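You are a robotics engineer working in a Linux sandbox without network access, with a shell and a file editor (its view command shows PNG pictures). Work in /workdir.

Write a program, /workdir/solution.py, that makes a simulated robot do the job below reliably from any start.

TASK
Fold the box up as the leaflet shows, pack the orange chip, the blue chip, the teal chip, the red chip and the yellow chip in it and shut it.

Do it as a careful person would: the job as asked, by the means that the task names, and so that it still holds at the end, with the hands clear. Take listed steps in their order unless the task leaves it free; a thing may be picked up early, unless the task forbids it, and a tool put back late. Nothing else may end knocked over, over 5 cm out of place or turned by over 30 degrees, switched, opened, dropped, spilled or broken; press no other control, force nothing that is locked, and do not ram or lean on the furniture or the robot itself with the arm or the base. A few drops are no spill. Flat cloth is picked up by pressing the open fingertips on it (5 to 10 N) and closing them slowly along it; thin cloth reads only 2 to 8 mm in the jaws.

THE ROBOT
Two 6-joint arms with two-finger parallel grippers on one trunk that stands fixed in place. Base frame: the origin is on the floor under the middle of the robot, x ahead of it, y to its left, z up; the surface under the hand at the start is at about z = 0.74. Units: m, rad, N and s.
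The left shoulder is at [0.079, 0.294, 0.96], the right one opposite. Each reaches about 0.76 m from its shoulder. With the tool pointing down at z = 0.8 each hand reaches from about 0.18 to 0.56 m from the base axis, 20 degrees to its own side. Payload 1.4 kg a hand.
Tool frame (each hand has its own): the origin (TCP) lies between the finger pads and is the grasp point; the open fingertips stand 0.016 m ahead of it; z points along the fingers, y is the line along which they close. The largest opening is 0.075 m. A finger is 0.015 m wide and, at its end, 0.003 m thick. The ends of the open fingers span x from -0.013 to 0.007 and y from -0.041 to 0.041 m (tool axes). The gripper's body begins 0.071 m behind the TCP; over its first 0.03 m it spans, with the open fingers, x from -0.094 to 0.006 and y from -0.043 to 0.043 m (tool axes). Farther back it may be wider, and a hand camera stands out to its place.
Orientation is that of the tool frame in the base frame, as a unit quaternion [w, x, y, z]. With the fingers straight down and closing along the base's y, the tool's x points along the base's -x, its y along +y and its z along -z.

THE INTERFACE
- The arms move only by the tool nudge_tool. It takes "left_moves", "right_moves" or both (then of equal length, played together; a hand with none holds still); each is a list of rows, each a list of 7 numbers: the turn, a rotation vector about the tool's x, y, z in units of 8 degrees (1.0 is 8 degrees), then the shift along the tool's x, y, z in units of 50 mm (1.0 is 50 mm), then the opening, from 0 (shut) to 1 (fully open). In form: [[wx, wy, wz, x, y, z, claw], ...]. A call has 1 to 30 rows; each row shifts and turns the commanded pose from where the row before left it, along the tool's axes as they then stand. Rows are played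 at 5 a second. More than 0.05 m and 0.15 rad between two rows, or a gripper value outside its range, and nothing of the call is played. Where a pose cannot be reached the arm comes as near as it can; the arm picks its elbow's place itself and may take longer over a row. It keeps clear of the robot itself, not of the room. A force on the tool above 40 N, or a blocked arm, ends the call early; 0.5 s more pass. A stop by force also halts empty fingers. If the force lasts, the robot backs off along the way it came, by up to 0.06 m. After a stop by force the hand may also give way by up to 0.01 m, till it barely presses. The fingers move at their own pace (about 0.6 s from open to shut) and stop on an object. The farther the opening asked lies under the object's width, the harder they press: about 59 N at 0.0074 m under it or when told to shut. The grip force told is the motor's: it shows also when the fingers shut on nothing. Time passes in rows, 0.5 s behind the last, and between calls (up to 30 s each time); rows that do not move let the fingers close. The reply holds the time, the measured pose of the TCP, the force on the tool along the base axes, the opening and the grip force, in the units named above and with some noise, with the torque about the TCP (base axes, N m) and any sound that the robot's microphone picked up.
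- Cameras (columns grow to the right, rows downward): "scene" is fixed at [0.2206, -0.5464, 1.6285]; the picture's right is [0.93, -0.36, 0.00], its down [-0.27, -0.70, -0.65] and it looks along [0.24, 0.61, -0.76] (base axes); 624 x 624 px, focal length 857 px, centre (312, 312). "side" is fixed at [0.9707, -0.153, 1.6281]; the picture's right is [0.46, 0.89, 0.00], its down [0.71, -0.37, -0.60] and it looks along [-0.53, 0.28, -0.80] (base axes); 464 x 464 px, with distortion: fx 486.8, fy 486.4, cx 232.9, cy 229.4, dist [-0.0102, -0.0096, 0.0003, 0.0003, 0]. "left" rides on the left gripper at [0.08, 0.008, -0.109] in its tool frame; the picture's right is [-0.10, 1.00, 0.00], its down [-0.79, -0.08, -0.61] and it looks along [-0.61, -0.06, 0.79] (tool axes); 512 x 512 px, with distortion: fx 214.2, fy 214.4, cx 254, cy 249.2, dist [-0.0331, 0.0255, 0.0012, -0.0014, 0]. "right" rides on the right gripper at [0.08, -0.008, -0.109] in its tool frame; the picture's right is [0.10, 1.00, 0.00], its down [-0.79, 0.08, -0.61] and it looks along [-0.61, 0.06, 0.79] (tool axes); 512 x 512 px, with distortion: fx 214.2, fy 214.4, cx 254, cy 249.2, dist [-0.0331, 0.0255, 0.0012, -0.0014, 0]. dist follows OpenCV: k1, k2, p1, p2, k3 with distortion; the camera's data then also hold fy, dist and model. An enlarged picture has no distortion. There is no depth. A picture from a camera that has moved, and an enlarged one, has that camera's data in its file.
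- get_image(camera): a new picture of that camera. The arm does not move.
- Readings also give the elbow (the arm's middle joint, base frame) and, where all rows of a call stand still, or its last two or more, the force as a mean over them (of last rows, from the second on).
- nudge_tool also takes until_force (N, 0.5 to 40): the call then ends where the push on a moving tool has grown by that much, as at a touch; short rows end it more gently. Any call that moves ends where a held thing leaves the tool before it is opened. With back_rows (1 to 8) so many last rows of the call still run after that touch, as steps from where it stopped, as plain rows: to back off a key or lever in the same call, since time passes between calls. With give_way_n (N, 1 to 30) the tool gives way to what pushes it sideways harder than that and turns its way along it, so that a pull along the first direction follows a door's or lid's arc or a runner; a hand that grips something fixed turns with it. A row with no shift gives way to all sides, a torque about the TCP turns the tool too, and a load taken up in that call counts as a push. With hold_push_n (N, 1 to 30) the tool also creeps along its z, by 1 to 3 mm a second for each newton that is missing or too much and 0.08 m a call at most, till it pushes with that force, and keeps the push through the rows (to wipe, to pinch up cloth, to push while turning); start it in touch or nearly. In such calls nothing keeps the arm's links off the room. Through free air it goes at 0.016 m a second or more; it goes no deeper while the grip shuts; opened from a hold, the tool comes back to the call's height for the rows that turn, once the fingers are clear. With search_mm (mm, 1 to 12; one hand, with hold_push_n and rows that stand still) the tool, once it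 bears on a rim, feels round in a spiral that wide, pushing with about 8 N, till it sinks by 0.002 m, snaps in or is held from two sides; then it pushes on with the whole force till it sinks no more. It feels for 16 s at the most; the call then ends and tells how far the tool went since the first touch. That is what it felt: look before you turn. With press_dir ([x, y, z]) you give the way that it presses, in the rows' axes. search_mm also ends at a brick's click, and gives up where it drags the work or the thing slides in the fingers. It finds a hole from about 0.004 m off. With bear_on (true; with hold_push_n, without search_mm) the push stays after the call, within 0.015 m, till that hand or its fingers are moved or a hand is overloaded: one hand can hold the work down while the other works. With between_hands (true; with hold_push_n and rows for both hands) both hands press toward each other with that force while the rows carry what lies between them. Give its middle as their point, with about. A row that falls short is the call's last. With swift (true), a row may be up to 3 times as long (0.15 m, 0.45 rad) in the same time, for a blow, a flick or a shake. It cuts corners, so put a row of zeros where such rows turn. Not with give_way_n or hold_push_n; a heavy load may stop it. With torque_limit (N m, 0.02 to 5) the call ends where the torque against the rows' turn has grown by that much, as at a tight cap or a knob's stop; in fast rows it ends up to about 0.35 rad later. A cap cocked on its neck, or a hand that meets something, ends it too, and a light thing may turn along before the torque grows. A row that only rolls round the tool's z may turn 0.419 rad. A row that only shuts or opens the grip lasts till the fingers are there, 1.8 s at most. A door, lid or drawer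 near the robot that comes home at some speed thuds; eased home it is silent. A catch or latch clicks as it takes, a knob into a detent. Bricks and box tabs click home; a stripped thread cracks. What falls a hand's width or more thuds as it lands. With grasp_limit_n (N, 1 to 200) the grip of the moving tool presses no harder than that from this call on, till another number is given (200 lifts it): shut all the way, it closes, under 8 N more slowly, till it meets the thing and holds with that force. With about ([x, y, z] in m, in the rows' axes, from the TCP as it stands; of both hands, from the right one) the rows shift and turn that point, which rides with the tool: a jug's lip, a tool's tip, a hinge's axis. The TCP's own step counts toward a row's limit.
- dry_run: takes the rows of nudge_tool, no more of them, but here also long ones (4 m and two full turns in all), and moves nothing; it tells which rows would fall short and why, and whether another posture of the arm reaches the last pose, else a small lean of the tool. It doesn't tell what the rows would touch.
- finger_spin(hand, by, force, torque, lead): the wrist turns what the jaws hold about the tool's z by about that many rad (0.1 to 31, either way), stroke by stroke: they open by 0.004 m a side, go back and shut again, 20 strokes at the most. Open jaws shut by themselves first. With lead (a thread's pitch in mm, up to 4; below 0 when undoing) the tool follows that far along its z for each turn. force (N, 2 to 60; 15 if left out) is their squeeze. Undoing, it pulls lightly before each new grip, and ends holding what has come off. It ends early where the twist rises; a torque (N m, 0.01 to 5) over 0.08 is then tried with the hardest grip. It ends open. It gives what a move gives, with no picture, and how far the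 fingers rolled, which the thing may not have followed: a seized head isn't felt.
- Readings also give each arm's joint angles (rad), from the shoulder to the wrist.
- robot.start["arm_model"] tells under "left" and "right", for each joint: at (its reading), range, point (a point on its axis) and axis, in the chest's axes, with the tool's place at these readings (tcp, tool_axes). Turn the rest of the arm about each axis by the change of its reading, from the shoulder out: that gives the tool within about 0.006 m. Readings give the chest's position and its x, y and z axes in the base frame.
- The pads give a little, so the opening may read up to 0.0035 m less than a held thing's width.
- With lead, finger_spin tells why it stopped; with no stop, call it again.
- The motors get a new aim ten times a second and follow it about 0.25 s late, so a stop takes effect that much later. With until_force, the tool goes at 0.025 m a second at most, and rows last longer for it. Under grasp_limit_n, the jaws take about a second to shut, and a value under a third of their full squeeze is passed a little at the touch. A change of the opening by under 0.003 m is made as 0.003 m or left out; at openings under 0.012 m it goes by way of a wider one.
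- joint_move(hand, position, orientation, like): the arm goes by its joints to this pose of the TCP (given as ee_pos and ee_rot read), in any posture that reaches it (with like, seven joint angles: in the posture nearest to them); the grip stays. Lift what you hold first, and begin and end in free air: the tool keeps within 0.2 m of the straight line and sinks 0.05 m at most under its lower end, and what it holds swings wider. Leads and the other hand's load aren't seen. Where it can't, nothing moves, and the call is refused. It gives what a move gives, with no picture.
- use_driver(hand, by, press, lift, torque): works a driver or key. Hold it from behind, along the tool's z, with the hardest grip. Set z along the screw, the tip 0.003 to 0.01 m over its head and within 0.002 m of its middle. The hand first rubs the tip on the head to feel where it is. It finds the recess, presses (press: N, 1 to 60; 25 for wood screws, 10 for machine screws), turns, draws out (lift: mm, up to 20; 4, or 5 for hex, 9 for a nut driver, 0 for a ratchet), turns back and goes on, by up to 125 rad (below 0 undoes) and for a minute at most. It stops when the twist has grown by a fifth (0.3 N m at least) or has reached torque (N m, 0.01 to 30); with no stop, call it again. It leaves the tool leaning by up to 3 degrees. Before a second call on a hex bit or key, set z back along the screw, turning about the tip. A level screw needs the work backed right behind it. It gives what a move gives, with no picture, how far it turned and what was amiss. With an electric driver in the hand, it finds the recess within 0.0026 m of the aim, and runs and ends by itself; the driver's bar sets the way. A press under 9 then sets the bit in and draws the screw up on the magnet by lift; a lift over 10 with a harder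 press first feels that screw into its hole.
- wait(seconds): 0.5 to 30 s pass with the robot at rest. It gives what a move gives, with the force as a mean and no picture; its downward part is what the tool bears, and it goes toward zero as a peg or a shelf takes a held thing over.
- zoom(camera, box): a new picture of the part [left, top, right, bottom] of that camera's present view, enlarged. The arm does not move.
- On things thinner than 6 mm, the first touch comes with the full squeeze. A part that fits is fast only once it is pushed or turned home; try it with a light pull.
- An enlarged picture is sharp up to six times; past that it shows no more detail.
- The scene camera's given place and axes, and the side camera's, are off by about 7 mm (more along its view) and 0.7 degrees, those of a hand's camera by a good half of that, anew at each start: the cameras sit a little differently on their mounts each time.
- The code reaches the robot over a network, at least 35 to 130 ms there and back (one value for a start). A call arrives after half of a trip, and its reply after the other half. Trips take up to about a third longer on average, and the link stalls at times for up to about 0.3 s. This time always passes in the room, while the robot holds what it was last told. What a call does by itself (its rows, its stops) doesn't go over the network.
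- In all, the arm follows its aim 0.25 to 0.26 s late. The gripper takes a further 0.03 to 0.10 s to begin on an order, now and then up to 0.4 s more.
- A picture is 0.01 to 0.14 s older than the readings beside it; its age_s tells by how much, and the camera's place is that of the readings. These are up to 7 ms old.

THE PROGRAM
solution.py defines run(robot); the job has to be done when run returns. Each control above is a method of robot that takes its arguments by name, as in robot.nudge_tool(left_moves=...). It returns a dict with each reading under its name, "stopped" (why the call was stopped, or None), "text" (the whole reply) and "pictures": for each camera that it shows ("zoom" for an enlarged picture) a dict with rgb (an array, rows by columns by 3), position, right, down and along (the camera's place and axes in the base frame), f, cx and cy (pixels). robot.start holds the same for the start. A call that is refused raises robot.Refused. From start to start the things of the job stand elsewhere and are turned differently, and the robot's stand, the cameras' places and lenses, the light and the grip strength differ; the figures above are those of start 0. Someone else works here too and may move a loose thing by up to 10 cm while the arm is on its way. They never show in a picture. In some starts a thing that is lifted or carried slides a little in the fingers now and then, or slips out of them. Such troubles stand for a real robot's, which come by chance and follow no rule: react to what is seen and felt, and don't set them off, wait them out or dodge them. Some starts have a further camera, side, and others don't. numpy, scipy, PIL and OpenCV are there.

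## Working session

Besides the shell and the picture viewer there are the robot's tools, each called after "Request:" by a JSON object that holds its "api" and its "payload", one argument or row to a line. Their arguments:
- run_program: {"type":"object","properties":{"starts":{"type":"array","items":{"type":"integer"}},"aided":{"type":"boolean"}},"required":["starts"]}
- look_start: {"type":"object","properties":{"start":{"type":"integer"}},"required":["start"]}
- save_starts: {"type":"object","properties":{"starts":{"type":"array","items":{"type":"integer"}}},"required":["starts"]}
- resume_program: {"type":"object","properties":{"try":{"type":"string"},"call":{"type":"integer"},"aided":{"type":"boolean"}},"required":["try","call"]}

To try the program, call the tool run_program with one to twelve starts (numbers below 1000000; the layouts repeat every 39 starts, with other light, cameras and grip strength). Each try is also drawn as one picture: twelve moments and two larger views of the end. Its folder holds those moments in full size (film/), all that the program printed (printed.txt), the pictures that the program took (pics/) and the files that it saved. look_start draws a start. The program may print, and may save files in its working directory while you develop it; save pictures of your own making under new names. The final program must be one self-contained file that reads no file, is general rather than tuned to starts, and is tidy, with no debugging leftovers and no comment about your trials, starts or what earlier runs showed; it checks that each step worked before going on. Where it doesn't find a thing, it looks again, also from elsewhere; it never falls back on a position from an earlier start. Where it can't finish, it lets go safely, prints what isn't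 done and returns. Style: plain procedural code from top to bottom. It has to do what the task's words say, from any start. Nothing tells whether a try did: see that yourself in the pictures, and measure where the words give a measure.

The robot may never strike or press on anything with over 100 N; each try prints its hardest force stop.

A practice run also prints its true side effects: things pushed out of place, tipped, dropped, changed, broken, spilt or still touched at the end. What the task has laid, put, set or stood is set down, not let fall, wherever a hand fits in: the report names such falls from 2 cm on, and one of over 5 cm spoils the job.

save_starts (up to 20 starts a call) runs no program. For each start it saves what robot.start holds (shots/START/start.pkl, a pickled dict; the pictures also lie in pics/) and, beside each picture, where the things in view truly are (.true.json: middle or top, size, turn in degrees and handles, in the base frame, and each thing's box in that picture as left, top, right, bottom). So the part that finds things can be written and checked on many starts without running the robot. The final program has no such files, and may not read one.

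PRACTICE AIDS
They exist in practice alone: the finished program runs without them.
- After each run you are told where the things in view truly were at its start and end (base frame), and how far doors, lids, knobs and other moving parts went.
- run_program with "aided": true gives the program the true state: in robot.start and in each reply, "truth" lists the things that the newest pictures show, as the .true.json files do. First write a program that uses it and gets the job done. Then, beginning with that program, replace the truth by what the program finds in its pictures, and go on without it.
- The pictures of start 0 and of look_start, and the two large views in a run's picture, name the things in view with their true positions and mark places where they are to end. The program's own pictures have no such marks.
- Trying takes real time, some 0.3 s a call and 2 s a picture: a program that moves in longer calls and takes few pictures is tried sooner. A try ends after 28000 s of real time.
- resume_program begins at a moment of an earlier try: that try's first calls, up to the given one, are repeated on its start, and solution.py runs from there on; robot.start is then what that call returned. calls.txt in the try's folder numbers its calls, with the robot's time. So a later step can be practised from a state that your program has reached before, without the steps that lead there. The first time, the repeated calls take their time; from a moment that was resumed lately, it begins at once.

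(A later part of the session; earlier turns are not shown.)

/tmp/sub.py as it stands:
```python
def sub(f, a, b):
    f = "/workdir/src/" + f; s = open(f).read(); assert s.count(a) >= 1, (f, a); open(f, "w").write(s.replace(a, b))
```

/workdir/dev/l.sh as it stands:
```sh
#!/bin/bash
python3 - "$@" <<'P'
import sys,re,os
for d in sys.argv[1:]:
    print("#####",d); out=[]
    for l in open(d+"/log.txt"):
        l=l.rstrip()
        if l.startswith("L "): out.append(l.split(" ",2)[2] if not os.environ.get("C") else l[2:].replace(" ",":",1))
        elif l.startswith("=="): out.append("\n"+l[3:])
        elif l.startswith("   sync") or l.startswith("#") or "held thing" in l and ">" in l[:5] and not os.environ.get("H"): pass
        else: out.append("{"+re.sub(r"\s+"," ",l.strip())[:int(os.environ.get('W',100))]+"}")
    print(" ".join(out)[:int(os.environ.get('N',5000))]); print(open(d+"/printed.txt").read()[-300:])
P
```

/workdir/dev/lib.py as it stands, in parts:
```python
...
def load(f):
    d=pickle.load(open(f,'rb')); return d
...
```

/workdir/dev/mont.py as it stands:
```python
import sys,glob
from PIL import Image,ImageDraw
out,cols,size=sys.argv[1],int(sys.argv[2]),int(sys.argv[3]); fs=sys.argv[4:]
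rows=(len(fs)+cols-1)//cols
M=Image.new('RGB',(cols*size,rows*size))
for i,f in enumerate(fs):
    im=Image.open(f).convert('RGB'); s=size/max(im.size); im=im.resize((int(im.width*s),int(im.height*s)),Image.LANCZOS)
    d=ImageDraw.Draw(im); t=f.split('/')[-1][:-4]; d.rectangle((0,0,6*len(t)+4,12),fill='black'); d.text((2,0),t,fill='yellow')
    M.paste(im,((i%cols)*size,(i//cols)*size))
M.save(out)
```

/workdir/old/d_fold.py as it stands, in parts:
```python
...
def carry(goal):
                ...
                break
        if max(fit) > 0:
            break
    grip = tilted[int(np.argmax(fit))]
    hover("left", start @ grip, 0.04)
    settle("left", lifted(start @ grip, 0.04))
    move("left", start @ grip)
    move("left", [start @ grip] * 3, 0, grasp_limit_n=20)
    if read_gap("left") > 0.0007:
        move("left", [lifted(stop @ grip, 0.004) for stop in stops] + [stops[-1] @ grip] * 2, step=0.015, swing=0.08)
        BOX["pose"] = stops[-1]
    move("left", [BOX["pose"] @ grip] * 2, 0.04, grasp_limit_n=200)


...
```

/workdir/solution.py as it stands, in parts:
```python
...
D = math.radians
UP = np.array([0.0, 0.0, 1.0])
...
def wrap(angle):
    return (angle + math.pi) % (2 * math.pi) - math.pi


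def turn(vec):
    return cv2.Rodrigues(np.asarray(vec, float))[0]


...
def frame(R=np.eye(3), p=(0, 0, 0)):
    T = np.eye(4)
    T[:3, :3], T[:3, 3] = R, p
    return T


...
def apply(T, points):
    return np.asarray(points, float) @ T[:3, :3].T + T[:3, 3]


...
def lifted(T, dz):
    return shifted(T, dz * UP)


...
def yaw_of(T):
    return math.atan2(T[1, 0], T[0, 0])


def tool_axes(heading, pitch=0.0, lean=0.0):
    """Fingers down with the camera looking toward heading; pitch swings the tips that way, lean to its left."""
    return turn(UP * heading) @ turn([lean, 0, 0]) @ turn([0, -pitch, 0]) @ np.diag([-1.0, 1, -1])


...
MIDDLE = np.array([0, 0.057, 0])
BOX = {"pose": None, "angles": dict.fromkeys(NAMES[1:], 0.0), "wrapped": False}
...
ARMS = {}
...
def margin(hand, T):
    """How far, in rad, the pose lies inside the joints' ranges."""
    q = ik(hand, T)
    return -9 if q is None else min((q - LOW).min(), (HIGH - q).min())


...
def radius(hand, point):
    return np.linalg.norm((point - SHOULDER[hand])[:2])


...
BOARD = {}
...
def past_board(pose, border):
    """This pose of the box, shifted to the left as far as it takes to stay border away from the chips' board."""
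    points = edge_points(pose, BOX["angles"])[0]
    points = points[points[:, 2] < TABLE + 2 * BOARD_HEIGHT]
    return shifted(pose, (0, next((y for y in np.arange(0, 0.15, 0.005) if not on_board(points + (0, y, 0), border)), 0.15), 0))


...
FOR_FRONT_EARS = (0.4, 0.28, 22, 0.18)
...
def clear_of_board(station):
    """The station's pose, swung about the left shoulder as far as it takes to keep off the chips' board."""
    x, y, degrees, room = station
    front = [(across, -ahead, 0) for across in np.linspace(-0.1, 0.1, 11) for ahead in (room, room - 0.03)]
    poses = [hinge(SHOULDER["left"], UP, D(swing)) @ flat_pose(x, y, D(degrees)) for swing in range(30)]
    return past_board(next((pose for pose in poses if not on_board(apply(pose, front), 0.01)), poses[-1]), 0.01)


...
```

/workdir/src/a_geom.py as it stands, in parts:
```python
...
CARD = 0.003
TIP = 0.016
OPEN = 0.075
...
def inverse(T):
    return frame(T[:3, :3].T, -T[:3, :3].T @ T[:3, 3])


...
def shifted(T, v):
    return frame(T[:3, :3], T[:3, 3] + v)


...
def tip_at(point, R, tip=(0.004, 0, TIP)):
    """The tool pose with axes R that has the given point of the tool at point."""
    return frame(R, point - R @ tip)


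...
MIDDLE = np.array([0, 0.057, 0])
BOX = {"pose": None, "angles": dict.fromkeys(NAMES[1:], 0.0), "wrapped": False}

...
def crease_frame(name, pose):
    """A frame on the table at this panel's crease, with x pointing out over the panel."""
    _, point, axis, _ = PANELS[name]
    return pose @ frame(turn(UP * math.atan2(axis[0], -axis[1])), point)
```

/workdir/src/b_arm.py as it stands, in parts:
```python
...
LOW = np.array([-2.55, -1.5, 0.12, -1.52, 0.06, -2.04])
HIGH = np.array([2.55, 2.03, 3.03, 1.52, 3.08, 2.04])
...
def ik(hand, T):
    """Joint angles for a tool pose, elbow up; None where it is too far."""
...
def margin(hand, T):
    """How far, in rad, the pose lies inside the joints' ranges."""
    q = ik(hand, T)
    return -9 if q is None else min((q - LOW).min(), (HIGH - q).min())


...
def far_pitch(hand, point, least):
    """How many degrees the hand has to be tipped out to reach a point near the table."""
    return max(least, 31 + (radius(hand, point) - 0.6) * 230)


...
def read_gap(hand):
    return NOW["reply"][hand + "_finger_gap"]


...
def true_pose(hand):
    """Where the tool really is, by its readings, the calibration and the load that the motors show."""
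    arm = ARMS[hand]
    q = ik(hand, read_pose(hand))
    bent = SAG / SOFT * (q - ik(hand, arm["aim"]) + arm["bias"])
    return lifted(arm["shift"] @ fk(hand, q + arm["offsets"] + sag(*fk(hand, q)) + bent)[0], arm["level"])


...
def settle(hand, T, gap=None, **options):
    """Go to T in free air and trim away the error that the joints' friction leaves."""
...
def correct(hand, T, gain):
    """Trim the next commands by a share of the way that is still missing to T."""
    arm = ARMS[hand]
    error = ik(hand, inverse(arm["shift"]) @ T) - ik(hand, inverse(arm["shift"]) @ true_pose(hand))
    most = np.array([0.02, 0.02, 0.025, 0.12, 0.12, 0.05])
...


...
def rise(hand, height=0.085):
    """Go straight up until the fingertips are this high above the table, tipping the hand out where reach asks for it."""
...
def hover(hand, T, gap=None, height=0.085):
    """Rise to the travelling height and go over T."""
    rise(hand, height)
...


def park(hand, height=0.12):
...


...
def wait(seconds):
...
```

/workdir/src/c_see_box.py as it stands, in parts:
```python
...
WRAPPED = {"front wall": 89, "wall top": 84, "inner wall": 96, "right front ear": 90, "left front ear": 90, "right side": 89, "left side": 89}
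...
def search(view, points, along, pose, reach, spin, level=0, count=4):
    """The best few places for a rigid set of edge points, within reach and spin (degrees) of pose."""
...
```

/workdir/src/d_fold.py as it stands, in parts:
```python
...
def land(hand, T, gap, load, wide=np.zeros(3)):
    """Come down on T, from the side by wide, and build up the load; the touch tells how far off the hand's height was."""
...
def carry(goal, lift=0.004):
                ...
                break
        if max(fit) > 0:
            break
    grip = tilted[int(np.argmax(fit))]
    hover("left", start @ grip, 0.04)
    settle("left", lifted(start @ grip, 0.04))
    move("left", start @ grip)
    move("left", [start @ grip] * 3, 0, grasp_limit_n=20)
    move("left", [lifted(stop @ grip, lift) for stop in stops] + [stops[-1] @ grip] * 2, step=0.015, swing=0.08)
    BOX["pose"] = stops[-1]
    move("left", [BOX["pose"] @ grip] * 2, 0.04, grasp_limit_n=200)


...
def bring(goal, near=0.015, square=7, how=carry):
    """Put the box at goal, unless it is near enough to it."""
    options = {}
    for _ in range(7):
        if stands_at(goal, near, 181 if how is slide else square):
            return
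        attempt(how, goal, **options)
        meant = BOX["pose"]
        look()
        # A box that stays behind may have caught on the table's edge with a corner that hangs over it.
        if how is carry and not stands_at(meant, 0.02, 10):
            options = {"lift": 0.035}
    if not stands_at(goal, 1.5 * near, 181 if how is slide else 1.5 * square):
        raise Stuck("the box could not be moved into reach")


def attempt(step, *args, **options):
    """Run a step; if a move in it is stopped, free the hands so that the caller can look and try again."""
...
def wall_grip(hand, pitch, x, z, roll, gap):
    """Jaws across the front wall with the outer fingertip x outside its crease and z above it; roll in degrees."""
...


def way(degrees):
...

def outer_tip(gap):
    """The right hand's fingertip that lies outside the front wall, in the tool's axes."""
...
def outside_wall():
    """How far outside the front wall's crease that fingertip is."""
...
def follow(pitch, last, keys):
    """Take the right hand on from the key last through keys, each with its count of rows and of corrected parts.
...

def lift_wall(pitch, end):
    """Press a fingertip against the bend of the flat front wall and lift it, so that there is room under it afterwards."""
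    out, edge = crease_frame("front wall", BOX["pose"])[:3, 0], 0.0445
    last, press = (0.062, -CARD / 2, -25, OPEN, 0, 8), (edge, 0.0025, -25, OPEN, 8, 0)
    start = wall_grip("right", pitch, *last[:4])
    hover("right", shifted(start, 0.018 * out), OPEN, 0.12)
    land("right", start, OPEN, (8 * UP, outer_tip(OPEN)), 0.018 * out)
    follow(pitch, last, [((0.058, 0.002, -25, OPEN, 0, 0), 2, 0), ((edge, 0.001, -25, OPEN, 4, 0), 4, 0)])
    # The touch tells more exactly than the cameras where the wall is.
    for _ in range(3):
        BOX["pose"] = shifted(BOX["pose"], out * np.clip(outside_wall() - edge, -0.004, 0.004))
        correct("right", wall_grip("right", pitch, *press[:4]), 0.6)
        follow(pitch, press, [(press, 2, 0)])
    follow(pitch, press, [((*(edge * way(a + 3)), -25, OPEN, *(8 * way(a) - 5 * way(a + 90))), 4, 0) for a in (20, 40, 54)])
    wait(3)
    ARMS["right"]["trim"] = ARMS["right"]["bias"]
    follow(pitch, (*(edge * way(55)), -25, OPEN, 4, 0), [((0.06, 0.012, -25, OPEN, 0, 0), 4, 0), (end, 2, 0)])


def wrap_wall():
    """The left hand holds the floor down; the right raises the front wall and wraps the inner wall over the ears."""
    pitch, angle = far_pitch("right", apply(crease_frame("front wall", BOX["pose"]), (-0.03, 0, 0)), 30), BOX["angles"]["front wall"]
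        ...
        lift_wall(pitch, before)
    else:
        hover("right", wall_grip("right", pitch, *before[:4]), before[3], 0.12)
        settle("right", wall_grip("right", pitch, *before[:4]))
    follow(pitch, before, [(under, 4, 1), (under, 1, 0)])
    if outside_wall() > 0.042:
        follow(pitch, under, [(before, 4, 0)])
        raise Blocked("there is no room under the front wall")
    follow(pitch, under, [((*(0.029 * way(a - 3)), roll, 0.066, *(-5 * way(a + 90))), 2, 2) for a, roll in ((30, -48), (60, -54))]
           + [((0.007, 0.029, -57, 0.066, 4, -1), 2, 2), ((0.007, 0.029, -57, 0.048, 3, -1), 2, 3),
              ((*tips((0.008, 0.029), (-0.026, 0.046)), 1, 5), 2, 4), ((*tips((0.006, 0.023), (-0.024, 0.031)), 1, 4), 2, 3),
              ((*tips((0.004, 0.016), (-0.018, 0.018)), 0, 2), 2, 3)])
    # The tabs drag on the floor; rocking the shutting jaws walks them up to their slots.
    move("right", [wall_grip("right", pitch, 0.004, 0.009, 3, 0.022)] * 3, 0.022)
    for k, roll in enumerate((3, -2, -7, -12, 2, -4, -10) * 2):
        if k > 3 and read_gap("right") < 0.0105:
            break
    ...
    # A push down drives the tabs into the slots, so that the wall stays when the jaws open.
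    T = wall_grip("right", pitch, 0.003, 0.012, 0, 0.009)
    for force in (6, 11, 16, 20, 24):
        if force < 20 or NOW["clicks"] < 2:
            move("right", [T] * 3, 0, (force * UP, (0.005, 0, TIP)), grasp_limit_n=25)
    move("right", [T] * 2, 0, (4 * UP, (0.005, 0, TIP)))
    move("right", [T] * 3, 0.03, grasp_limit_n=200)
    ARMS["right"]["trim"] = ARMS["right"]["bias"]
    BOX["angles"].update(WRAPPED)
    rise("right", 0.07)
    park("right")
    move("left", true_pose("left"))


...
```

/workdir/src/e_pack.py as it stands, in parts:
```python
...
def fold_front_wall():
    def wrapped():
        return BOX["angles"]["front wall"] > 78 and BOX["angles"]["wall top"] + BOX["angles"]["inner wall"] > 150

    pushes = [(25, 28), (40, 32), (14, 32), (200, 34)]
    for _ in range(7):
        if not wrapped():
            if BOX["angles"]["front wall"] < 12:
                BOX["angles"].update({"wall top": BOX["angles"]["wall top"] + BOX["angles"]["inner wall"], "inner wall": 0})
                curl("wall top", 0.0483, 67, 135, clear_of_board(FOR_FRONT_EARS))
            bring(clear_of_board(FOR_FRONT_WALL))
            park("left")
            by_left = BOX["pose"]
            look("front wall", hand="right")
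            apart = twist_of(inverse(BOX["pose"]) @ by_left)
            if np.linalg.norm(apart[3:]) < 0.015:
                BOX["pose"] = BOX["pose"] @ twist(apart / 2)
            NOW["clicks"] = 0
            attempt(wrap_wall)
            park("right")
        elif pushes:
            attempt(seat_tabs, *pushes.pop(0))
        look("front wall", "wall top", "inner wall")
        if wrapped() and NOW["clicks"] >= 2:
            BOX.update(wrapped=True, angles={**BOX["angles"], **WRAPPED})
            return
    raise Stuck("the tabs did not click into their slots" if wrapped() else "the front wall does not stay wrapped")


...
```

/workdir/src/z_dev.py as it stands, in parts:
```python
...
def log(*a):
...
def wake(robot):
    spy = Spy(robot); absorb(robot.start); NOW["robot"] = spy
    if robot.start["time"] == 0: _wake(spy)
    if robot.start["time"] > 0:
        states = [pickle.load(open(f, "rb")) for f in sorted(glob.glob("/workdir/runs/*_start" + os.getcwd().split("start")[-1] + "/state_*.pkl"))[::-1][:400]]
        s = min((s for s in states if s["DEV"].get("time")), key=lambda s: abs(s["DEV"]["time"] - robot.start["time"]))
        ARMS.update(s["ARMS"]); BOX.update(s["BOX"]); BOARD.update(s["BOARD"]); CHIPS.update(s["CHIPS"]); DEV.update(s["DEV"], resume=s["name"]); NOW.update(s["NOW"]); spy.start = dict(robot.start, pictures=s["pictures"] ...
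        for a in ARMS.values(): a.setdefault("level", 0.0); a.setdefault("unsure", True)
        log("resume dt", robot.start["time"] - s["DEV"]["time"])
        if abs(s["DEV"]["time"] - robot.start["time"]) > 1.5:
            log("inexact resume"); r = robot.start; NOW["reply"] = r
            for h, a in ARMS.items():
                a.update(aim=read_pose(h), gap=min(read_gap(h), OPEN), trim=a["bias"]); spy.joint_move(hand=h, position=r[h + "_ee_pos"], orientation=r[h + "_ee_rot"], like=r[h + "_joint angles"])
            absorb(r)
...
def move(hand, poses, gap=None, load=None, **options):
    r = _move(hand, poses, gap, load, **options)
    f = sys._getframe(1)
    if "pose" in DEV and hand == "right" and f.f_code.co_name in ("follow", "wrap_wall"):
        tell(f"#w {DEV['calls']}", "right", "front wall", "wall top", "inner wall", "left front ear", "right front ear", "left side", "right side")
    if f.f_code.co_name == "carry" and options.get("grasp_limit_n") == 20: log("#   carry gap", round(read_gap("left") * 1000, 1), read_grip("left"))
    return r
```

```bash
cd /workdir/runs/127_start202/pics; ls *zoom.png | tail -14 | tr '\n' ' '; python3 ../../../dev/mont.py /tmp/m.png 3 480 $(ls *zoom.png | tail -12 | head -6); cd /workdir; sed -n 1,400p src/c_see_box.py | grep -n "def fit_box" -A48
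```

```text
302_zoom.png 316_zoom.png 319_zoom.png 322_zoom.png 338_zoom.png 352_zoom.png 367_zoom.png 378_zoom.png 388_zoom.png 399_zoom.png 409_zoom.png 419_zoom.png 430_zoom.png 440_zoom.png 234:def fit_box(view, names):
235-    """Find the box in a view by all of it that does not hang on the named creases; None if it does not show there."""
236-    known, bent = known_edges(names), loose_creases(names)
237-    fits = []
238-    for reach, spin, least in ((0.03, 12, 0.6), (0.14, 40, 0.48), (0.25, 180, 0.6)):
239-        fit = dict(view=view, pose=place_box(view, BOX["pose"], BOX["angles"], reach, spin, known))
240-        angles = BOX["angles"]
241-        for name in bent:
242-            angles = scan([fit], angles, name, 14, 2, [1])
243-        fits.append(refine(view, fit["pose"], angles, known, dict.fromkeys(bent, 3)))
244-        fit = max(fits, key=lambda fit: agreement(fit["view"], fit["pose"], fit["angles"], 1, known))
245-        if fit["share"] > least:
246-            return fit
247-    return None
248-
249-
250-def fit_creases(fits, names):
251-    """The named creases' angles by all these views, as a last fit, and by how much that beats any other reading."""
252-    angles = fits[-1]["angles"]
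253-    if len(names) == 1:
254-        # A crease that was bent further seldom stands lower than before, and never stays far past square.
255-        choices = [{**angles, names[0]: a} for a in range(-2, 112, 1 if names[0] == "back wall" else 2)]
256-        worths = np.array([worth(fits, choice) - 0.5 * np.clip(angles[names[0]] - 8 - choice[names[0]], 0, 16)
257-                           - max(0, choice[names[0]] - 96) for choice in choices])
258-    else:
259-        choices = [angles] + [{**angles, **guess} for guess in GUESSES if names[0] in guess]
260-        for span, step, levels in ((18, 3, (0, 1)), (6, 1.5, (1, 2))):
261-            for name in names:
262-                choices = [scan(fits, choice, name, span, step, levels) for choice in choices]
263-        worths = np.array([worth(fits, choice) for choice in choices])
264-    best = choices[worths.argmax()]
265-    others = [w for w, choice in zip(worths, choices) if abs(choice[names[0]] - best[names[0]]) > 9]
266-    fit = refine(fits[-1]["view"], fits[-1]["pose"], best, known_edges([]), dict.fromkeys(names, 1.5), widths=(2, 1.5))
267-    return fit, worths.max() - max(others, default=0)
```

View /tmp/m.png

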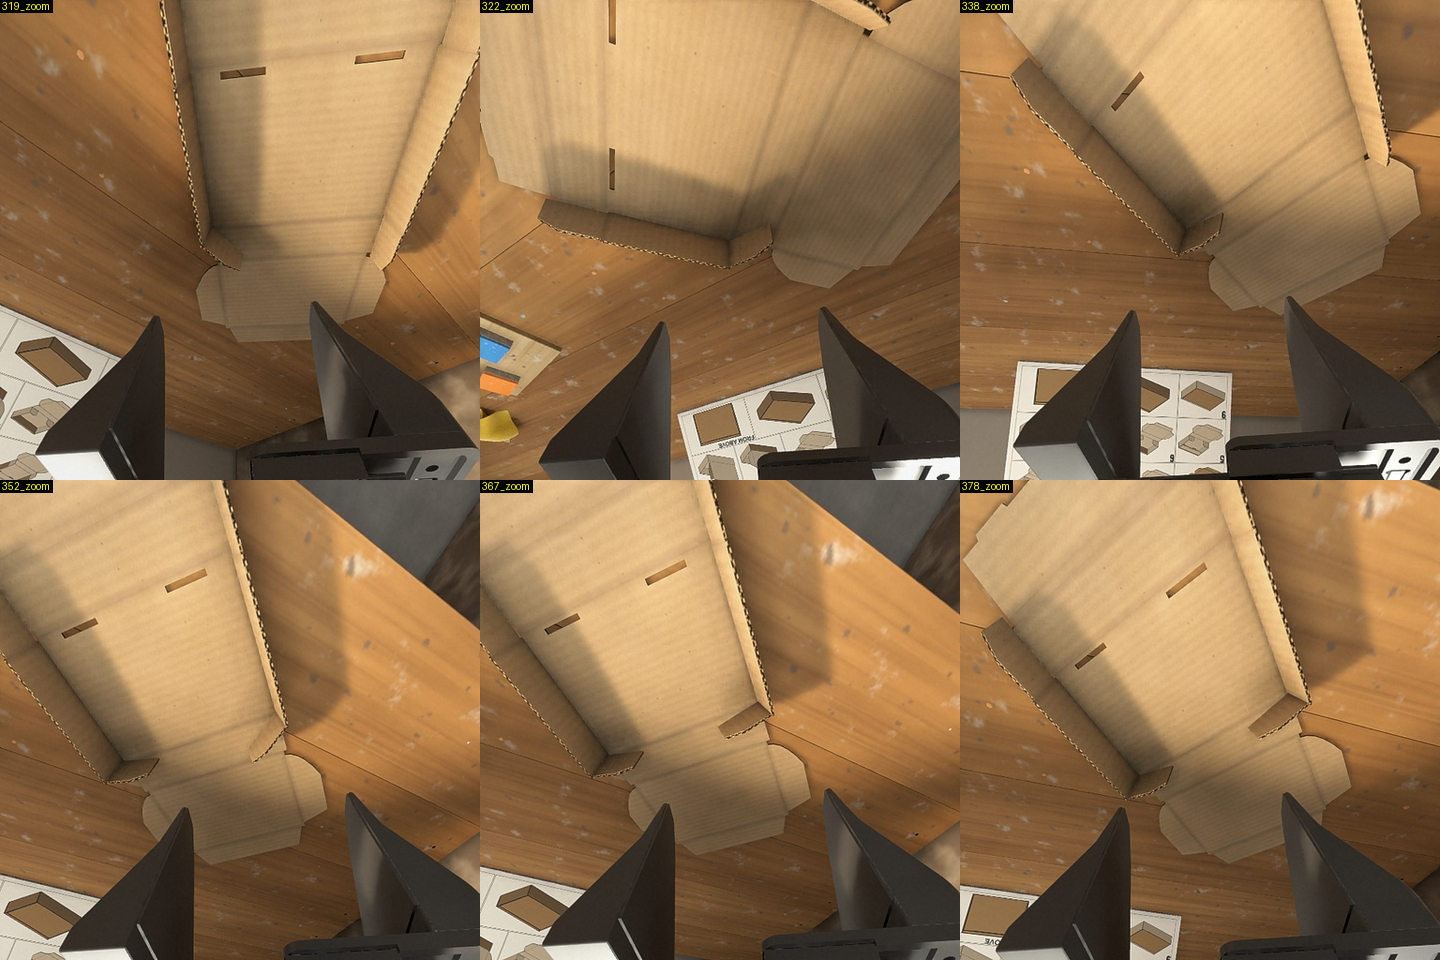

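```bash
cd /workdir/runs; sed -n 318,395p 127_start202/calls.txt | awk '{d=$2-p; p=$2; printf "%s:%.1f:%s ", $1,d,substr($4,1,3)}'; echo; echo; grep -a -n "carry gap" 128_start202/log.txt | head -3;  N=900 C=1 ../dev/l.sh 128_start202 | head -8; grep -a "^# " 128_start202/log.txt | sed -n 10,24p | cut -c1-150
```

```text
318:565.3:nud 319:0.8:joi 320:0.8:nud 321:0.0:dry 322:2.3:nud 323:0.0:zoo 324:2.4:nud 325:1.1:nud 326:0.9:nud 327:3.4:nud 328:1.0:nud 329:1.2:nud 330:0.7:nud 331:0.1:dry 332:2.2:nud 333:0.0:zoo 334:2.1:nud 335:0.9:nud 336:1.0:nud 337:3.7:nud 338:1.0:nud 339:1.1:nud 340:0.8:nud 341:0.1:dry 342:2.1:nud 343:0.1:zoo 344:2.1:nud 345:0.9:nud 346:1.0:nud 347:3.7:nud 348:0.9:nud 349:1.2:nud 350:0.8:nud 351:0.0:dry 352:2.2:nud 353:0.1:zoo 354:2.1:nud 355:0.9:nud 356:1.0:nud 357:3.7:nud 358:1.0:nud 359:1.1:nud 360:0.8:nud 361:0.1:dry 362:2.2:nud 363:0.0:zoo 364:2.2:nud 365:1.0:nud 366:1.0:nud 367:3.7:nud 368:1.0:nud 369:1.1:nud 370:0.8:nud 371:0.1:dry 372:2.1:nud 373:0.1:zoo 374:2.2:nud 375:0.9:nud 376:1.0:nud 377:3.7:nud 378:0.9:nud 379:1.2:nud 380:0.8:nud 381:0.0:dry 382:2.2:nud 383:0.0:zoo 384:2.4:nud 385:0.9:nud 386:1.0:nud 387:3.7:nud 388:5.3:nud 389:1.4:nud 390:1.3:nud 391:0.1:dry 392:4.3:nud 393:0.1:zoo 394:1.3:nud 395:0.8:joi 

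26:#   carry gap 2.6 20.1
46:#   carry gap 2.6 20.8
61:#   carry gap 2.6 19.3
##### 128_start202

calibrate @0 t=0 lv 0 0 {cal 29 right 13 worst [ 4. 5. 5. 10.]} {gauge [13. -2.] -0.2} 
find_board @95 t=103 lv 0 0 
fold_sides @99 t=110 lv 0 0 110:slide(mv-10,29) 121:slide(mv-6,13) 131:r:Fals(ls20) 143:r:Fals(ls36/28) 156:r+(ls74) 169:r+(ls83) 179:carry(mv7,-7) 191:r:Fals(rs18) 205:r:Fals(rs34)* 218:r+(rs74) 233:r+(rs78) 247:r+(rs84) 
fold_ears @247 t=444 lv -2 0 257:carry() 270:e(rbe48) 283:e(rbe88) 301:e(lbe56)* 314:e(lbe86) {BLOCKED carry the left cannot reach [0.3 0.24 0.78] [1058, 1866]} 324:carry() 334:carry(mv-8,5) 348:e(rfe42) 361:e(rfe82) 379:e(lfe46)* 392:e(lfe86) 403:square_up(rs84) 413:square_up(ls84) 
fold_front_wall @413 t=744 lv -3 0 424:r:Fals(wt10) 435:r:Fals(wt14) 447:r:Fals(wt22) 458:r:Fals(wt34/27) 471:r+(wt67) 485:r+(wt73) 495:carry() 500:(fw-0 err1,3,-0) {> 553 heard: click, click} 566:wrap_wall(fw90 wt81 iw96) 
crease_lid @566 t=1026 lv -4 -1 580:r:Fals(rw6)* 5
# 179 [0.375 0.39 ] -47 ls=81 | true ls=81
# 191 [0.377 0.387] -47 rs=18 ls=81 | true rs=17 ls=81
# 205 [0.376 0.386] -47 rs=34 ls=82 | true rs=34 ls=81
# 218 [0.379 0.386] -47 rs=74 ls=81 | true rs=74 ls=81
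# 233 [0.381 0.385] -46 rs=78 ls=81 | true rs=78 ls=81
# 247 [0.382 0.383] -46 rs=84 ls=81 | true rs=83 ls=81
#   carry gap 2.6 20.8
# 257 [0.375 0.397] -45 rs=82 ls=81 | true rs=83 ls=81
# 270 [0.373 0.395] -46 rs=84 rbe=48 ls=81 | true rs=84 rbe=49 ls=81
# 283 [0.373 0.395] -46 rs=75 rbe=88 ls=81 | true rs=77 rbe=87 ls=81
# 301 [0.373 0.397] -46 rs=77 rbe=86 ls=83 lbe=56 | true rs=77 rbe=87 ls=82 lbe=57
# 314 [0.374 0.396] -46 rs=75 rbe=85 ls=77 lbe=86 | true rs=77 rbe=86 ls=76 lbe=87
#   carry gap 2.6 19.3
# 324 [0.376 0.394] -46 rs=76 rbe=86 ls=77 lbe=85 | true rs=77 rbe=86 ls=76 lbe=87
#   carry gap 2.6 20.7
```

```bash
cd /workdir/runs; grep -ah "BLOCKED\|ERR" 128_start*/log.txt | cut -c1-90 | sed 's/row [0-9]* //; s/\[0.*//' | sort | uniq -c | sort -rn | head -20
cat > /tmp/t1.py <<'E'
import sys, pickle; sys.path.insert(0,'/workdir')
import solution as S, numpy as np
from solution import *
s=pickle.load(open('/workdir/runs/128_start202/state_0314.pkl','rb'))
ARMS.update(s['ARMS']); BOX.update(s['BOX']); BOARD.update(s['BOARD'])
print(np.degrees(ARMS['left']['offsets']).round(1), ARMS['left']['trim'].round(3))
goal=clear_of_board(FOR_FRONT_EARS)
start=BOX['pose']
a, b, swing = apply(start, MIDDLE), apply(goal, MIDDLE), wrap(yaw_of(goal) - yaw_of(start))
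grips = [frame(turn([0, s * D(90 - BOX["angles"][side]), 0]), (s * 0.0965, 0, 0)) @ frame(tool_axes(heading), (0, 0, 0.034))
             for s, side in ((1, "right side"), (-1, "left side")) if BOX["angles"][side] > 55 for heading in (D(90), D(-90))]
for share in (1, 0.7):
    end = b if share == 1 else np.array([0.41, 0.35, b[2]])
    stops = [start] + [past_board(frame(turn(UP * (yaw_of(start) + swing * share * t)), a + (end - a) * t) @ frame(p=-MIDDLE), 0.01 if t * share == 1 else 0.028)
                           for t in np.linspace(0, 1, max(4, int(abs(swing * share) / 0.15) + 1))[1:]]
    for pitch in (0,15,-15,30,-30):
        tilted = [grip @ frame(turn([0, D(pitch), 0])) for grip in grips]
        print(share,pitch,[ (round(min(margin('left',lifted(st@g,.05)) for st in stops),2), round(min(margin('left',st@g) for st in stops),2), round(min(radius('left',(st@g)[:3,3]) for st in stops),3)) for g in tilted])
E
cd /tmp; python3 t1.py | sed 's/np.float64//g'
```

```text
      4    BLOCKED slide (left):  40 N  [1020, 1866]
      4    BLOCKED roll_up (left):  40 N  [1156, 1866]
      4    BLOCKED put_chip (right): the held thing left the tool; the commanded pose is now
      3    BLOCKED put_chip the fingers missed the chip [1477]
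      2    BLOCKED roll_up (left):  41 N  [1169, 1866]
      2    BLOCKED roll_up (left):  40 N  [1141, 1866]
      1    BLOCKED roll_up the left cannot reach 
      1    BLOCKED roll_up (left):  51 N  [1169, 1866]
      1    BLOCKED roll_up (left):  49 N  [1169, 1866]
      1    BLOCKED roll_up (left):  46 N  [1173, 1116]
      1    BLOCKED roll_up (left):  45 N  [1173, 1116]
      1    BLOCKED roll_up (left):  43 N  [1156, 1866]
      1    BLOCKED put_chip (right): the held thing left the tool; the commanded pose is no
      1    BLOCKED carry the left cannot reach 
[-0.6 -0.3 -0.3  4.  -2.2 -7.9] [ 0.    -0.008  0.016 -0.017 -0.005  0.005]
1 0 [((0.07), (0.21), (0.388)), ((-0.21), (-0.21), (0.388)), ((-0.07), (-0.07), (0.226)), ((-1.07), (-1.07), (0.226))]
1 15 [((-0.08), (0.06), (0.388)), (-9, (-0.17), (0.388)), ((0.13), (0.13), (0.226)), ((-0.99), (-0.99), (0.226))]
1 -15 [((-0.04), (0.11), (0.388)), ((-0.27), (-0.27), (0.388)), ((-0.29), (-0.29), (0.226)), ((-1.06), (-1.06), (0.226))]
1 30 [(-9, -9, (0.388)), (-9, -9, (0.388)), ((0.14), (0.17), (0.226)), ((-0.9), (-0.9), (0.226))]
1 -30 [((-0.33), (-0.14), (0.388)), ((-0.36), (-0.36), (0.388)), ((-0.53), (-0.53), (0.226)), ((-1.01), (-1.01), (0.226))]
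0.7 0 [((-0.07), (0.09), (0.388)), ((-0.21), (-0.21), (0.388)), ((0.44), (0.36), (0.241)), ((-1.07), (-1.07), (0.241))]
0.7 15 [((-0.19), (-0.02), (0.388)), ((-0.17), (-0.17), (0.388)), ((0.46), (0.42), (0.241)), ((-0.99), (-0.99), (0.241))]
0.7 -15 [((-0.13), (0.05), (0.388)), ((-0.27), (-0.27), (0.388)), ((0.38), (0.31), (0.241)), ((-1.06), (-1.06), (0.241))]
0.7 30 [(-9, -9, (0.388)), (-9, (-0.16), (0.388)), ((0.14), (0.27), (0.241)), ((-0.9), (-0.9), (0.241))]
0.7 -30 [((-0.25), (-0.04), (0.388)), ((-0.36), (-0.36), (0.388)), ((0.13), (0.13), (0.241)), ((-1.0), (-1.0), (0.241))]
```

```bash
cd /workdir/runs; cat > ../dev/wr.py <<'E'
import sys,re,math
a,b=int(sys.argv[1]),int(sys.argv[2])
for d in sys.argv[3:]:
    rows=[]
    for l in open(d+"/log.txt",errors="ignore"):
        if l.startswith("#w"):
            m=re.search(r"O \[(.*?)\].*F \[(.*?)\] box \[(.*?)\].* g[\d.]+ (\S+) (\S+) (\S+)",l)
            O=[float(x) for x in m[1].split()]; F=[float(x) for x in m[2].split()]
            rows.append((O,F,m[4],m[5],m[6]))
    off=rows[4][0][0]-44.5
    print(d[-3:],f"off{off:.0f}"," ".join(f"{O[0]-off:.0f},{O[1]:.0f}:{float(fw):.0f}/{float(wt)+float(iw):.0f}" if fw!="None" and wt!="None" and iw!="None" else f"{O[0]-off:.0f},{O[1]:.0f}:{fw}" for O,F,fw,wt,iw in rows[a:b]))
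E
python3 ../dev/wr.py 0 12 128_start*
```

```text
202 off-7 51,3:0/73 45,2:-0/73 45,0:-0/73 44,2:2/73 44,3:3/73 40,18:23/74 31,32:43/76 16,41:63/77 63,13:34/74 61,3:30/69 44,4:30/69 40,5:30/69
213 off-8 54,2:0/80 45,2:-0/80 45,0:-0/80 45,2:2/80 44,5:5/80 38,23:31/81 21,38:58/83 1,50:57/97 58,15:23/81 60,4:23/81 42,4:23/81 40,6:23/81
234 off3 53,2:1/78 44,1:-0/78 45,1:0/79 45,2:0/80 44,1:0/80 41,15:18/89 32,28:36/92 24,35:49/96 62,8:25/79 60,4:25/78 43,4:25/78 40,6:25/78
253 off7 52,2:1/70 43,1:-0/73 45,0:-0/73 45,1:1/73 44,2:2/73 40,18:23/74 27,33:46/77 14,43:59/78 63,10:30/71 61,3:28/68 44,5:28/68 40,5:28/68
254 off-4 55,4:1/83 46,4:-0/90 45,4:-0/100 45,4:-0/100 44,4:-0/100 40,16:15/106 32,29:34/106 14,41:38/109 64,8:13/84 61,5:13/84 43,5:13/84 42,5:14/83
258 off-0 50,3:0/75 44,1:-0/75 45,1:0/75 45,2:2/75 44,2:2/75 41,16:20/80 32,29:39/84 17,40:60/86 62,10:33/75 59,4:29/73 42,5:29/73 40,6:29/73
259 off-0 50,2:0/78 44,0:-0/78 45,1:0/78 45,2:0/78 44,2:0/78 40,17:20/84 32,29:38/87 20,38:56/89 62,10:30/78 60,4:28/74 43,5:28/74 41,5:28/74
260 off6 54,3:0/73 45,2:0/76 45,2:-0/76 45,3:0/77 44,3:2/77 41,17:20/84 32,29:37/87 21,38:54/88 64,10:28/74 61,3:26/73 43,4:26/73 39,6:26/73
262 off-2 55,0:0/70 44,2:1/73 45,0:-0/73 45,1:0/73 44,0:1/73 40,17:22/74 30,30:41/77 20,39:57/78 62,8:30/70 60,4:30/69 42,4:30/69 39,6:30/69
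263 off8 58,2:0/77 46,4:-0/82 45,5:-0/88 45,4:-0/91 44,4:-0/93 40,16:14/101 33,27:30/102 29,31:38/103 63,10:18/77 61,4:18/77 44,6:18/77 40,6:18/77
264 off-1 56,1:1/73 45,1:0/74 45,1:-0/75 45,1:0/75 44,2:1/75 39,20:25/80 30,30:41/86 14,43:61/88 64,9:30/73 61,2:29/69 42,7:29/69 40,5:29/69
267 off-9 49,4:0/72 44,-0:-0/72 44,0:0/72 44,1:2/72 44,2:2/72 39,21:27/74 29,32:44/77 10,45:67/80 62,11:33/73 60,3:31/69 43,5:31/69 41,5:31/69
```

```bash
cd /workdir; grep -n "GUESSES\|WRAPPED" -A2 src/c_see_box.py | head -30; grep -n "def known_edges" -A32 src/c_see_box.py; grep -n "def wake" -A22 src/*.py | grep -v z_dev | cut -d- -f3- | head -30; grep -n "margin(" src/[bcde]_*.py | cut -c1-170
```

```text
6:WRAPPED = {"front wall": 89, "wall top": 84, "inner wall": 96, "right front ear": 90, "left front ear": 90, "right side": 89, "left side": 89}
7:GUESSES = [WRAPPED, {"front wall": 0, "wall top": 15, "inner wall": 0}, {"front wall": 0, "wall top": 45, "inner wall": 0},
8-           {"front wall": 30, "wall top": 75, "inner wall": 5}, {"front wall": 55, "wall top": 75, "inner wall": 45},
9-           {"back wall": 35, "lid": 0}, {"back wall": 57, "lid": 54, "flap": 30}, {"back wall": 88, "lid": 70, "flap": 30},
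--
231:    return [name for name, angle in BOX["angles"].items() if angle > 3 and name not in names and not (BOX["wrapped"] and name in WRAPPED)]
232-
233-
--
259:        choices = [angles] + [{**angles, **guess} for guess in GUESSES if names[0] in guess]
260-        for span, step, levels in ((18, 3, (0, 1)), (6, 1.5, (1, 2))):
261-            for name in names:
138:def known_edges(creases):
139-    """Which edge points do not hang on any of these creases."""
140-    def hangs(name):
141-        return name is not None and (name in creases or hangs(PANELS[name][0]))
142-
143-    return np.array([not hangs(name) for name in NAMES])[EDGES["panel"]]
144-
145-
146-def place_box(view, pose, angles, reach, spin, known):
147-    """The box's best pose within reach and spin of this one, by its known edge points."""
148-    def best(pose, reach, spin, level, count):
149-        points, along, seen = edge_points(pose, angles, view["pose"][:3, 3])
150-        use = np.flatnonzero(seen & known)[::(5, 2, 1)[level]]
151-        return search(view, points[use], along[use], pose, reach, spin, level, count)
152-
153-    poses = [best(pose, 0.007, 2.5, 1, 1)[0] for pose in best(pose, reach, spin, 0, 4 if reach < 0.05 else 10)]
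154-    return max(poses, key=lambda pose: agreement(view, pose, angles, 1, known))
155-
156-
157-def refine(view, pose, angles, known, loose={}, camera=(D(0.1), 0.0006), widths=(3, 2, 1.5, 1.5)):
158-    """Fit the camera, the box's pose and the loose creases (name: spread in degrees) to the nearest edges of the picture.
159-
160-    Gives the view with its camera refitted, the pose, the angles, the share of edge points that fit and the fit's information.
161-    """
162-    spread = np.r_[np.repeat(camera, 3), [0.02, 0.02, 0.2] if camera[1] < 0.01 else [1e-6] * 3, list(loose.values())]
163-
164-    def state(x):
165-        x = x * spread
166-        return (dict(view, pose=view["pose"] @ twist(x[:6])), pose @ flat_pose(*x[6:9], z=0),
167-                {**angles, **{name: angles[name] + d for name, d in zip(loose, x[9:])}})
168-
169-    def where(x):
170-        moved, *box = state(x)
src/c_cam.py:20:def wake(robot):
    NOW.update(robot=robot, reply=robot.start, clicks=0)
    for hand in SHOULDER:
        mount = inverse(read_pose(hand)) @ camera_pose(robot.start["pictures"][hand])
        ARMS[hand] = dict(aim=read_pose(hand), gap=OPEN, trim=np.zeros(6), bias=np.zeros(6), offsets=np.zeros(6),
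                          shift=np.eye(4), level=0.0, unsure=False, mount=mount, told_mount=mount)


def hand_camera(hand, q):
    """Where the hand's camera really is, for joint angles that include the sag."""
    arm = ARMS[hand]
    return arm["shift"] @ fk(hand, q + arm["offsets"])[0] @ arm["mount"]


def view_pose(hand, target, distance, heading, pitch, lean=0.0):
    """The tool pose from which the hand's camera sees target well above the fingertips."""
    R, mount = tool_axes(heading, pitch, lean), ARMS[hand]["mount"]
    return frame(R, target - R @ (mount[:3, 3] + distance * mount[:3, :3] @ unit((0, -0.42, 1))))


def take_view(hand, points):
    """An enlarged picture of these points by the hand's camera, with the camera's calibrated pose."""
    arm, whole = ARMS[hand], NOW["robot"].start["pictures"][hand]

src/b_arm.py:55:def margin(hand, T):
src/b_arm.py:220:        move(hand, max(tipped, key=lambda U: min(margin(hand, U), 0.12, margin(hand, T))))
src/c_cam.py:62:            if margin(hand, T) > 0.1 and T[0, 3] > 0.24 and T[1, 3] * np.sign(SHOULDER[hand][1]) > -0.2 and can_go(hand, [T]):
src/c_to_look.py:22:        if 0.09 < T[2, 3] - TABLE < 0.26 and 0.29 < T[0, 3] < 0.5 and abs(T[1, 3] - SHOULDER[hand][1]) < 0.45 and margin(hand, T) > 0.2:
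src/d_fold.py:54:            fit = [min(min(margin("left", lifted(stop @ grip, 0.05)), 0.4) - 0.08
src/d_fold.py:210:                room = min(margin("left", astride(crease, side, 0.025, roll, OPEN, dz)) for roll, dz in ((0, 0.085), (D(50), 0)))
src/d_fold.py:391:               key=lambda grip: min(margin("left", rocked(a) @ grip) for a in (0, 40, 80)))
```

```bash
cd /workdir/src; grep -a "^#w" ../runs/128_start2{54,63,13,67,53}/log.txt | awk -F'box' '{print substr($1,18,3), substr($2,1,12)}' | awk '{if($1!=p){n=0;printf "\n%s",$1};p=$1; if(n++<9) printf " %s%s",$2,$3}'; echo; python3 - <<'E'
exec(open('/tmp/sub.py').read())
sub('d_fold.py','''    move("left", [lifted(stop @ grip, lift) for stop in stops] + [stops[-1] @ grip] * 2, step=0.015, swing=0.08)
    BOX["pose"] = stops[-1]
''','''    if read_gap("left") > 0.0007:
        move("left", [lifted(stop @ grip, lift) for stop in stops] + [stops[-1] @ grip] * 2, step=0.015, swing=0.08)
        BOX["pose"] = stops[-1]
''')
sub('b_arm.py','''    q = ik(hand, T)
    return -9 if q is None else min((q - LOW).min(), (HIGH - q).min())''','''    q, offsets = ik(hand, inverse(ARMS[hand]["shift"]) @ T), ARMS[hand]["offsets"]
    return -9 if q is None else min((q - offsets - LOW).min(), (HIGH - q + offsets).min())''')
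sub('d_fold.py','''            fit = [min(min(margin("left", lifted(stop @ grip, 0.05)), 0.4) - 0.08
                       - 3 * max(0, 0.25 - radius("left", (stop @ grip)[:3, 3])) for stop in stops) for grip in tilted]''',
'''            fit = [min(min(margin("left", stop @ grip), margin("left", lifted(stop @ grip, 0.05)), 0.4) - 0.08
                       - 3 * max(0, 0.25 - radius("left", (stop @ grip)[:3, 3])) for stop in stops) for grip in tilted]''')
s=open('d_fold.py').read()
a=s.index('def lift_wall(pitch, end):'); b=s.index('    follow(pitch, under, [((*(0.029 * way(a - 3))')
s=s[:a]+'''def hold_floor():
    """The left hand holds the floor down, leaning away from the front wall. Gives the right hand's pitch for that wall."""
    land("left", tip_at(apply(BOX["pose"], (-0.01, 0.025, CARD / 2)), tool_axes(yaw_of(BOX["pose"]), D(10), D(-33)), (0.005, 0, TIP)),
         0, (15 * UP, (0.005, 0, TIP)))
    return far_pitch("right", apply(crease_frame("front wall", BOX["pose"]), (-0.03, 0, 0)), 30)


def leave_wall():
    ARMS["right"]["trim"] = ARMS["right"]["bias"]
    rise("right", 0.07)
    park("right")
    move("left", true_pose("left"))


def lift_wall():
    """Press a fingertip against the bend of the flat front wall and lift it, so that there is room under it afterwards."""
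    pitch, out, edge = hold_floor(), crease_frame("front wall", BOX["pose"])[:3, 0], 0.0445
    last, press = (0.062, -CARD / 2, -25, OPEN, 0, 8), (edge, 0.0008, -25, OPEN, 8, 0)
    start = wall_grip("right", pitch, *last[:4])
    hover("right", shifted(start, 0.018 * out), OPEN, 0.12)
    land("right", start, OPEN, (8 * UP, outer_tip(OPEN)), 0.018 * out)
    follow(pitch, last, [((0.058, 0, -25, OPEN, 0, 0), 2, 0), ((edge, -0.0005, -25, OPEN, 4, 0), 4, 0)])
    # The touch tells more exactly than the cameras where the wall is.
    BOX["felt"] = 0
    for _ in range(3):
        error = np.clip(outside_wall() - edge, -0.004, 0.004)
        BOX.update(pose=shifted(BOX["pose"], out * error), felt=BOX["felt"] + error)
        correct("right", wall_grip("right", pitch, *press[:4]), 0.6)
        follow(pitch, press, [(press, 2, 0)])
    follow(pitch, press, [((*(edge * way(a + 2)), -25, OPEN, *(8 * way(a) - 5 * way(a + 90))), 4, 0) for a in (20, 40, 54)])
    wait(3)
    ARMS["right"]["trim"] = ARMS["right"]["bias"]
    follow(pitch, (*(edge * way(55)), -25, OPEN, 4, 0), [((0.06, 0.012, -25, OPEN, 0, 0), 4, 0)])
    BOX["angles"]["front wall"] = 25
    leave_wall()


def wrap_wall():
    """The right hand reaches under the lifted front wall, raises it and wraps the inner wall over the ears."""
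    def tips(outer, inner):
        v = np.subtract(outer, inner)
        return (*outer, math.degrees(math.atan2(v[1], v[0])), np.linalg.norm(v))

    BOX["pose"] = shifted(BOX["pose"], crease_frame("front wall", BOX["pose"])[:3, 0] * BOX["felt"])
    pitch, low = hold_floor(), BOX["angles"]["front wall"] < 36
    before, under = [(x, z, roll, 0.066, 0, 0) for x, z, roll in (((0.056, 0.005, -35), (0.038, 0.005, -38)) if low
                                                                   else ((0.05, 0.025, -48), (0.038, 0.015, -48)))]
    hover("right", wall_grip("right", pitch, *before[:4]), before[3], 0.12)
    settle("right", lifted(wall_grip("right", pitch, *before[:4]), 0.005))
    follow(pitch, before, [(before, 1, 0), (under, 4, 1), (under, 1, 0)])
'''+s[b:]
s=s.replace('''    ARMS["right"]["trim"] = ARMS["right"]["bias"]
    BOX["angles"].update(WRAPPED)
    rise("right", 0.07)
    park("right")
    move("left", true_pose("left"))
''','''    BOX["angles"].update(WRAPPED)
    leave_wall()
''')
open('d_fold.py','w').write(s)
sub('a_geom.py','"wrapped": False}','"wrapped": False, "felt": 0.0}')
sub('e_pack.py','''    for _ in range(7):
        if not wrapped():
            if BOX["angles"]["front wall"] < 12:
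                BOX''','''    for _ in range(10):
        if not wrapped():
            flat = BOX["angles"]["front wall"] < 12
            if flat:
                BOX''')
sub('e_pack.py','''            attempt(wrap_wall)''','''            attempt(lift_wall if flat else wrap_wall)''')
sub('c_see_box.py','''{"front wall": 0, "wall top": 45, "inner wall": 0},
           {"front wall": 30, "wall top": 75, "inner wall": 5},''','''{"front wall": 0, "wall top": 45, "inner wall": 0},
           {"front wall": 0, "wall top": 85, "inner wall": 0}, {"front wall": 30, "wall top": 75, "inner wall": 5},
          ''')
sub('z_dev.py','''    if f.f_code.co_name == "carry"''','''    if f.f_code.co_name == "leave_wall": log("   felt", round(BOX["felt"] * 1000, 1))
    if f.f_code.co_name == "carry"''')
sub('z_dev.py','''        for a in ARMS.values(): a.setdefault''','''        BOX.setdefault("felt", 0.0)
        for a in ARMS.values(): a.setdefault''')
E
sed -n 6,11p c_see_box.py; grep -n "def fold_front_wall" -A30 e_pack.py
```

```text
254 [350.230.] [350.230.] [350.230.] [350.230.] [350.230.] [350.232.] [350.232.] [350.232.] [350.232.]
263 [342.240.] [342.240.] [342.240.] [342.240.] [342.240.] [342.241.] [342.241.] [342.241.] [342.241.]
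213 [352.233.] [352.233.] [352.233.] [352.233.] [352.233.] [352.233.] [352.233.] [352.233.] [352.233.]
267 [357.223.] [357.223.] [357.224.] [356.224.] [356.224.] [356.225.] [356.225.] [356.225.] [356.225.]
253 [344.243.] [344.243.] [344.244.] [344.244.] [344.244.] [344.244.] [344.244.] [344.244.] [344.244.]
WRAPPED = {"front wall": 89, "wall top": 84, "inner wall": 96, "right front ear": 90, "left front ear": 90, "right side": 89, "left side": 89}
GUESSES = [WRAPPED, {"front wall": 0, "wall top": 15, "inner wall": 0}, {"front wall": 0, "wall top": 45, "inner wall": 0},
           {"front wall": 0, "wall top": 85, "inner wall": 0}, {"front wall": 30, "wall top": 75, "inner wall": 5},
           {"front wall": 55, "wall top": 75, "inner wall": 45},
           {"back wall": 35, "lid": 0}, {"back wall": 57, "lid": 54, "flap": 30}, {"back wall": 88, "lid": 70, "flap": 30},
           {"back wall": 88, "lid": 93, "flap": 86}]
258:def fold_front_wall():
259-    def wrapped():
260-        return BOX["angles"]["front wall"] > 78 and BOX["angles"]["wall top"] + BOX["angles"]["inner wall"] > 150
261-
262-    pushes = [(25, 28), (40, 32), (14, 32), (200, 34)]
263-    for _ in range(10):
264-        if not wrapped():
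265-            flat = BOX["angles"]["front wall"] < 12
266-            if flat:
267-                BOX["angles"].update({"wall top": BOX["angles"]["wall top"] + BOX["angles"]["inner wall"], "inner wall": 0})
268-                curl("wall top", 0.0483, 67, 135, clear_of_board(FOR_FRONT_EARS))
269-            bring(clear_of_board(FOR_FRONT_WALL))
270-            park("left")
271-            by_left = BOX["pose"]
272-            look("front wall", hand="right")
273-            apart = twist_of(inverse(BOX["pose"]) @ by_left)
274-            if np.linalg.norm(apart[3:]) < 0.015:
275-                BOX["pose"] = BOX["pose"] @ twist(apart / 2)
276-            NOW["clicks"] = 0
277-            attempt(lift_wall if flat else wrap_wall)
278-            park("right")
279-        elif pushes:
280-            attempt(seat_tabs, *pushes.pop(0))
281-        look("front wall", "wall top", "inner wall")
282-        if wrapped() and NOW["clicks"] >= 2:
283-            BOX.update(wrapped=True, angles={**BOX["angles"], **WRAPPED})
284-            return
285-    raise Stuck("the tabs did not click into their slots" if wrapped() else "the front wall does not stay wrapped")
286-
287-
288-def crease_lid():
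```

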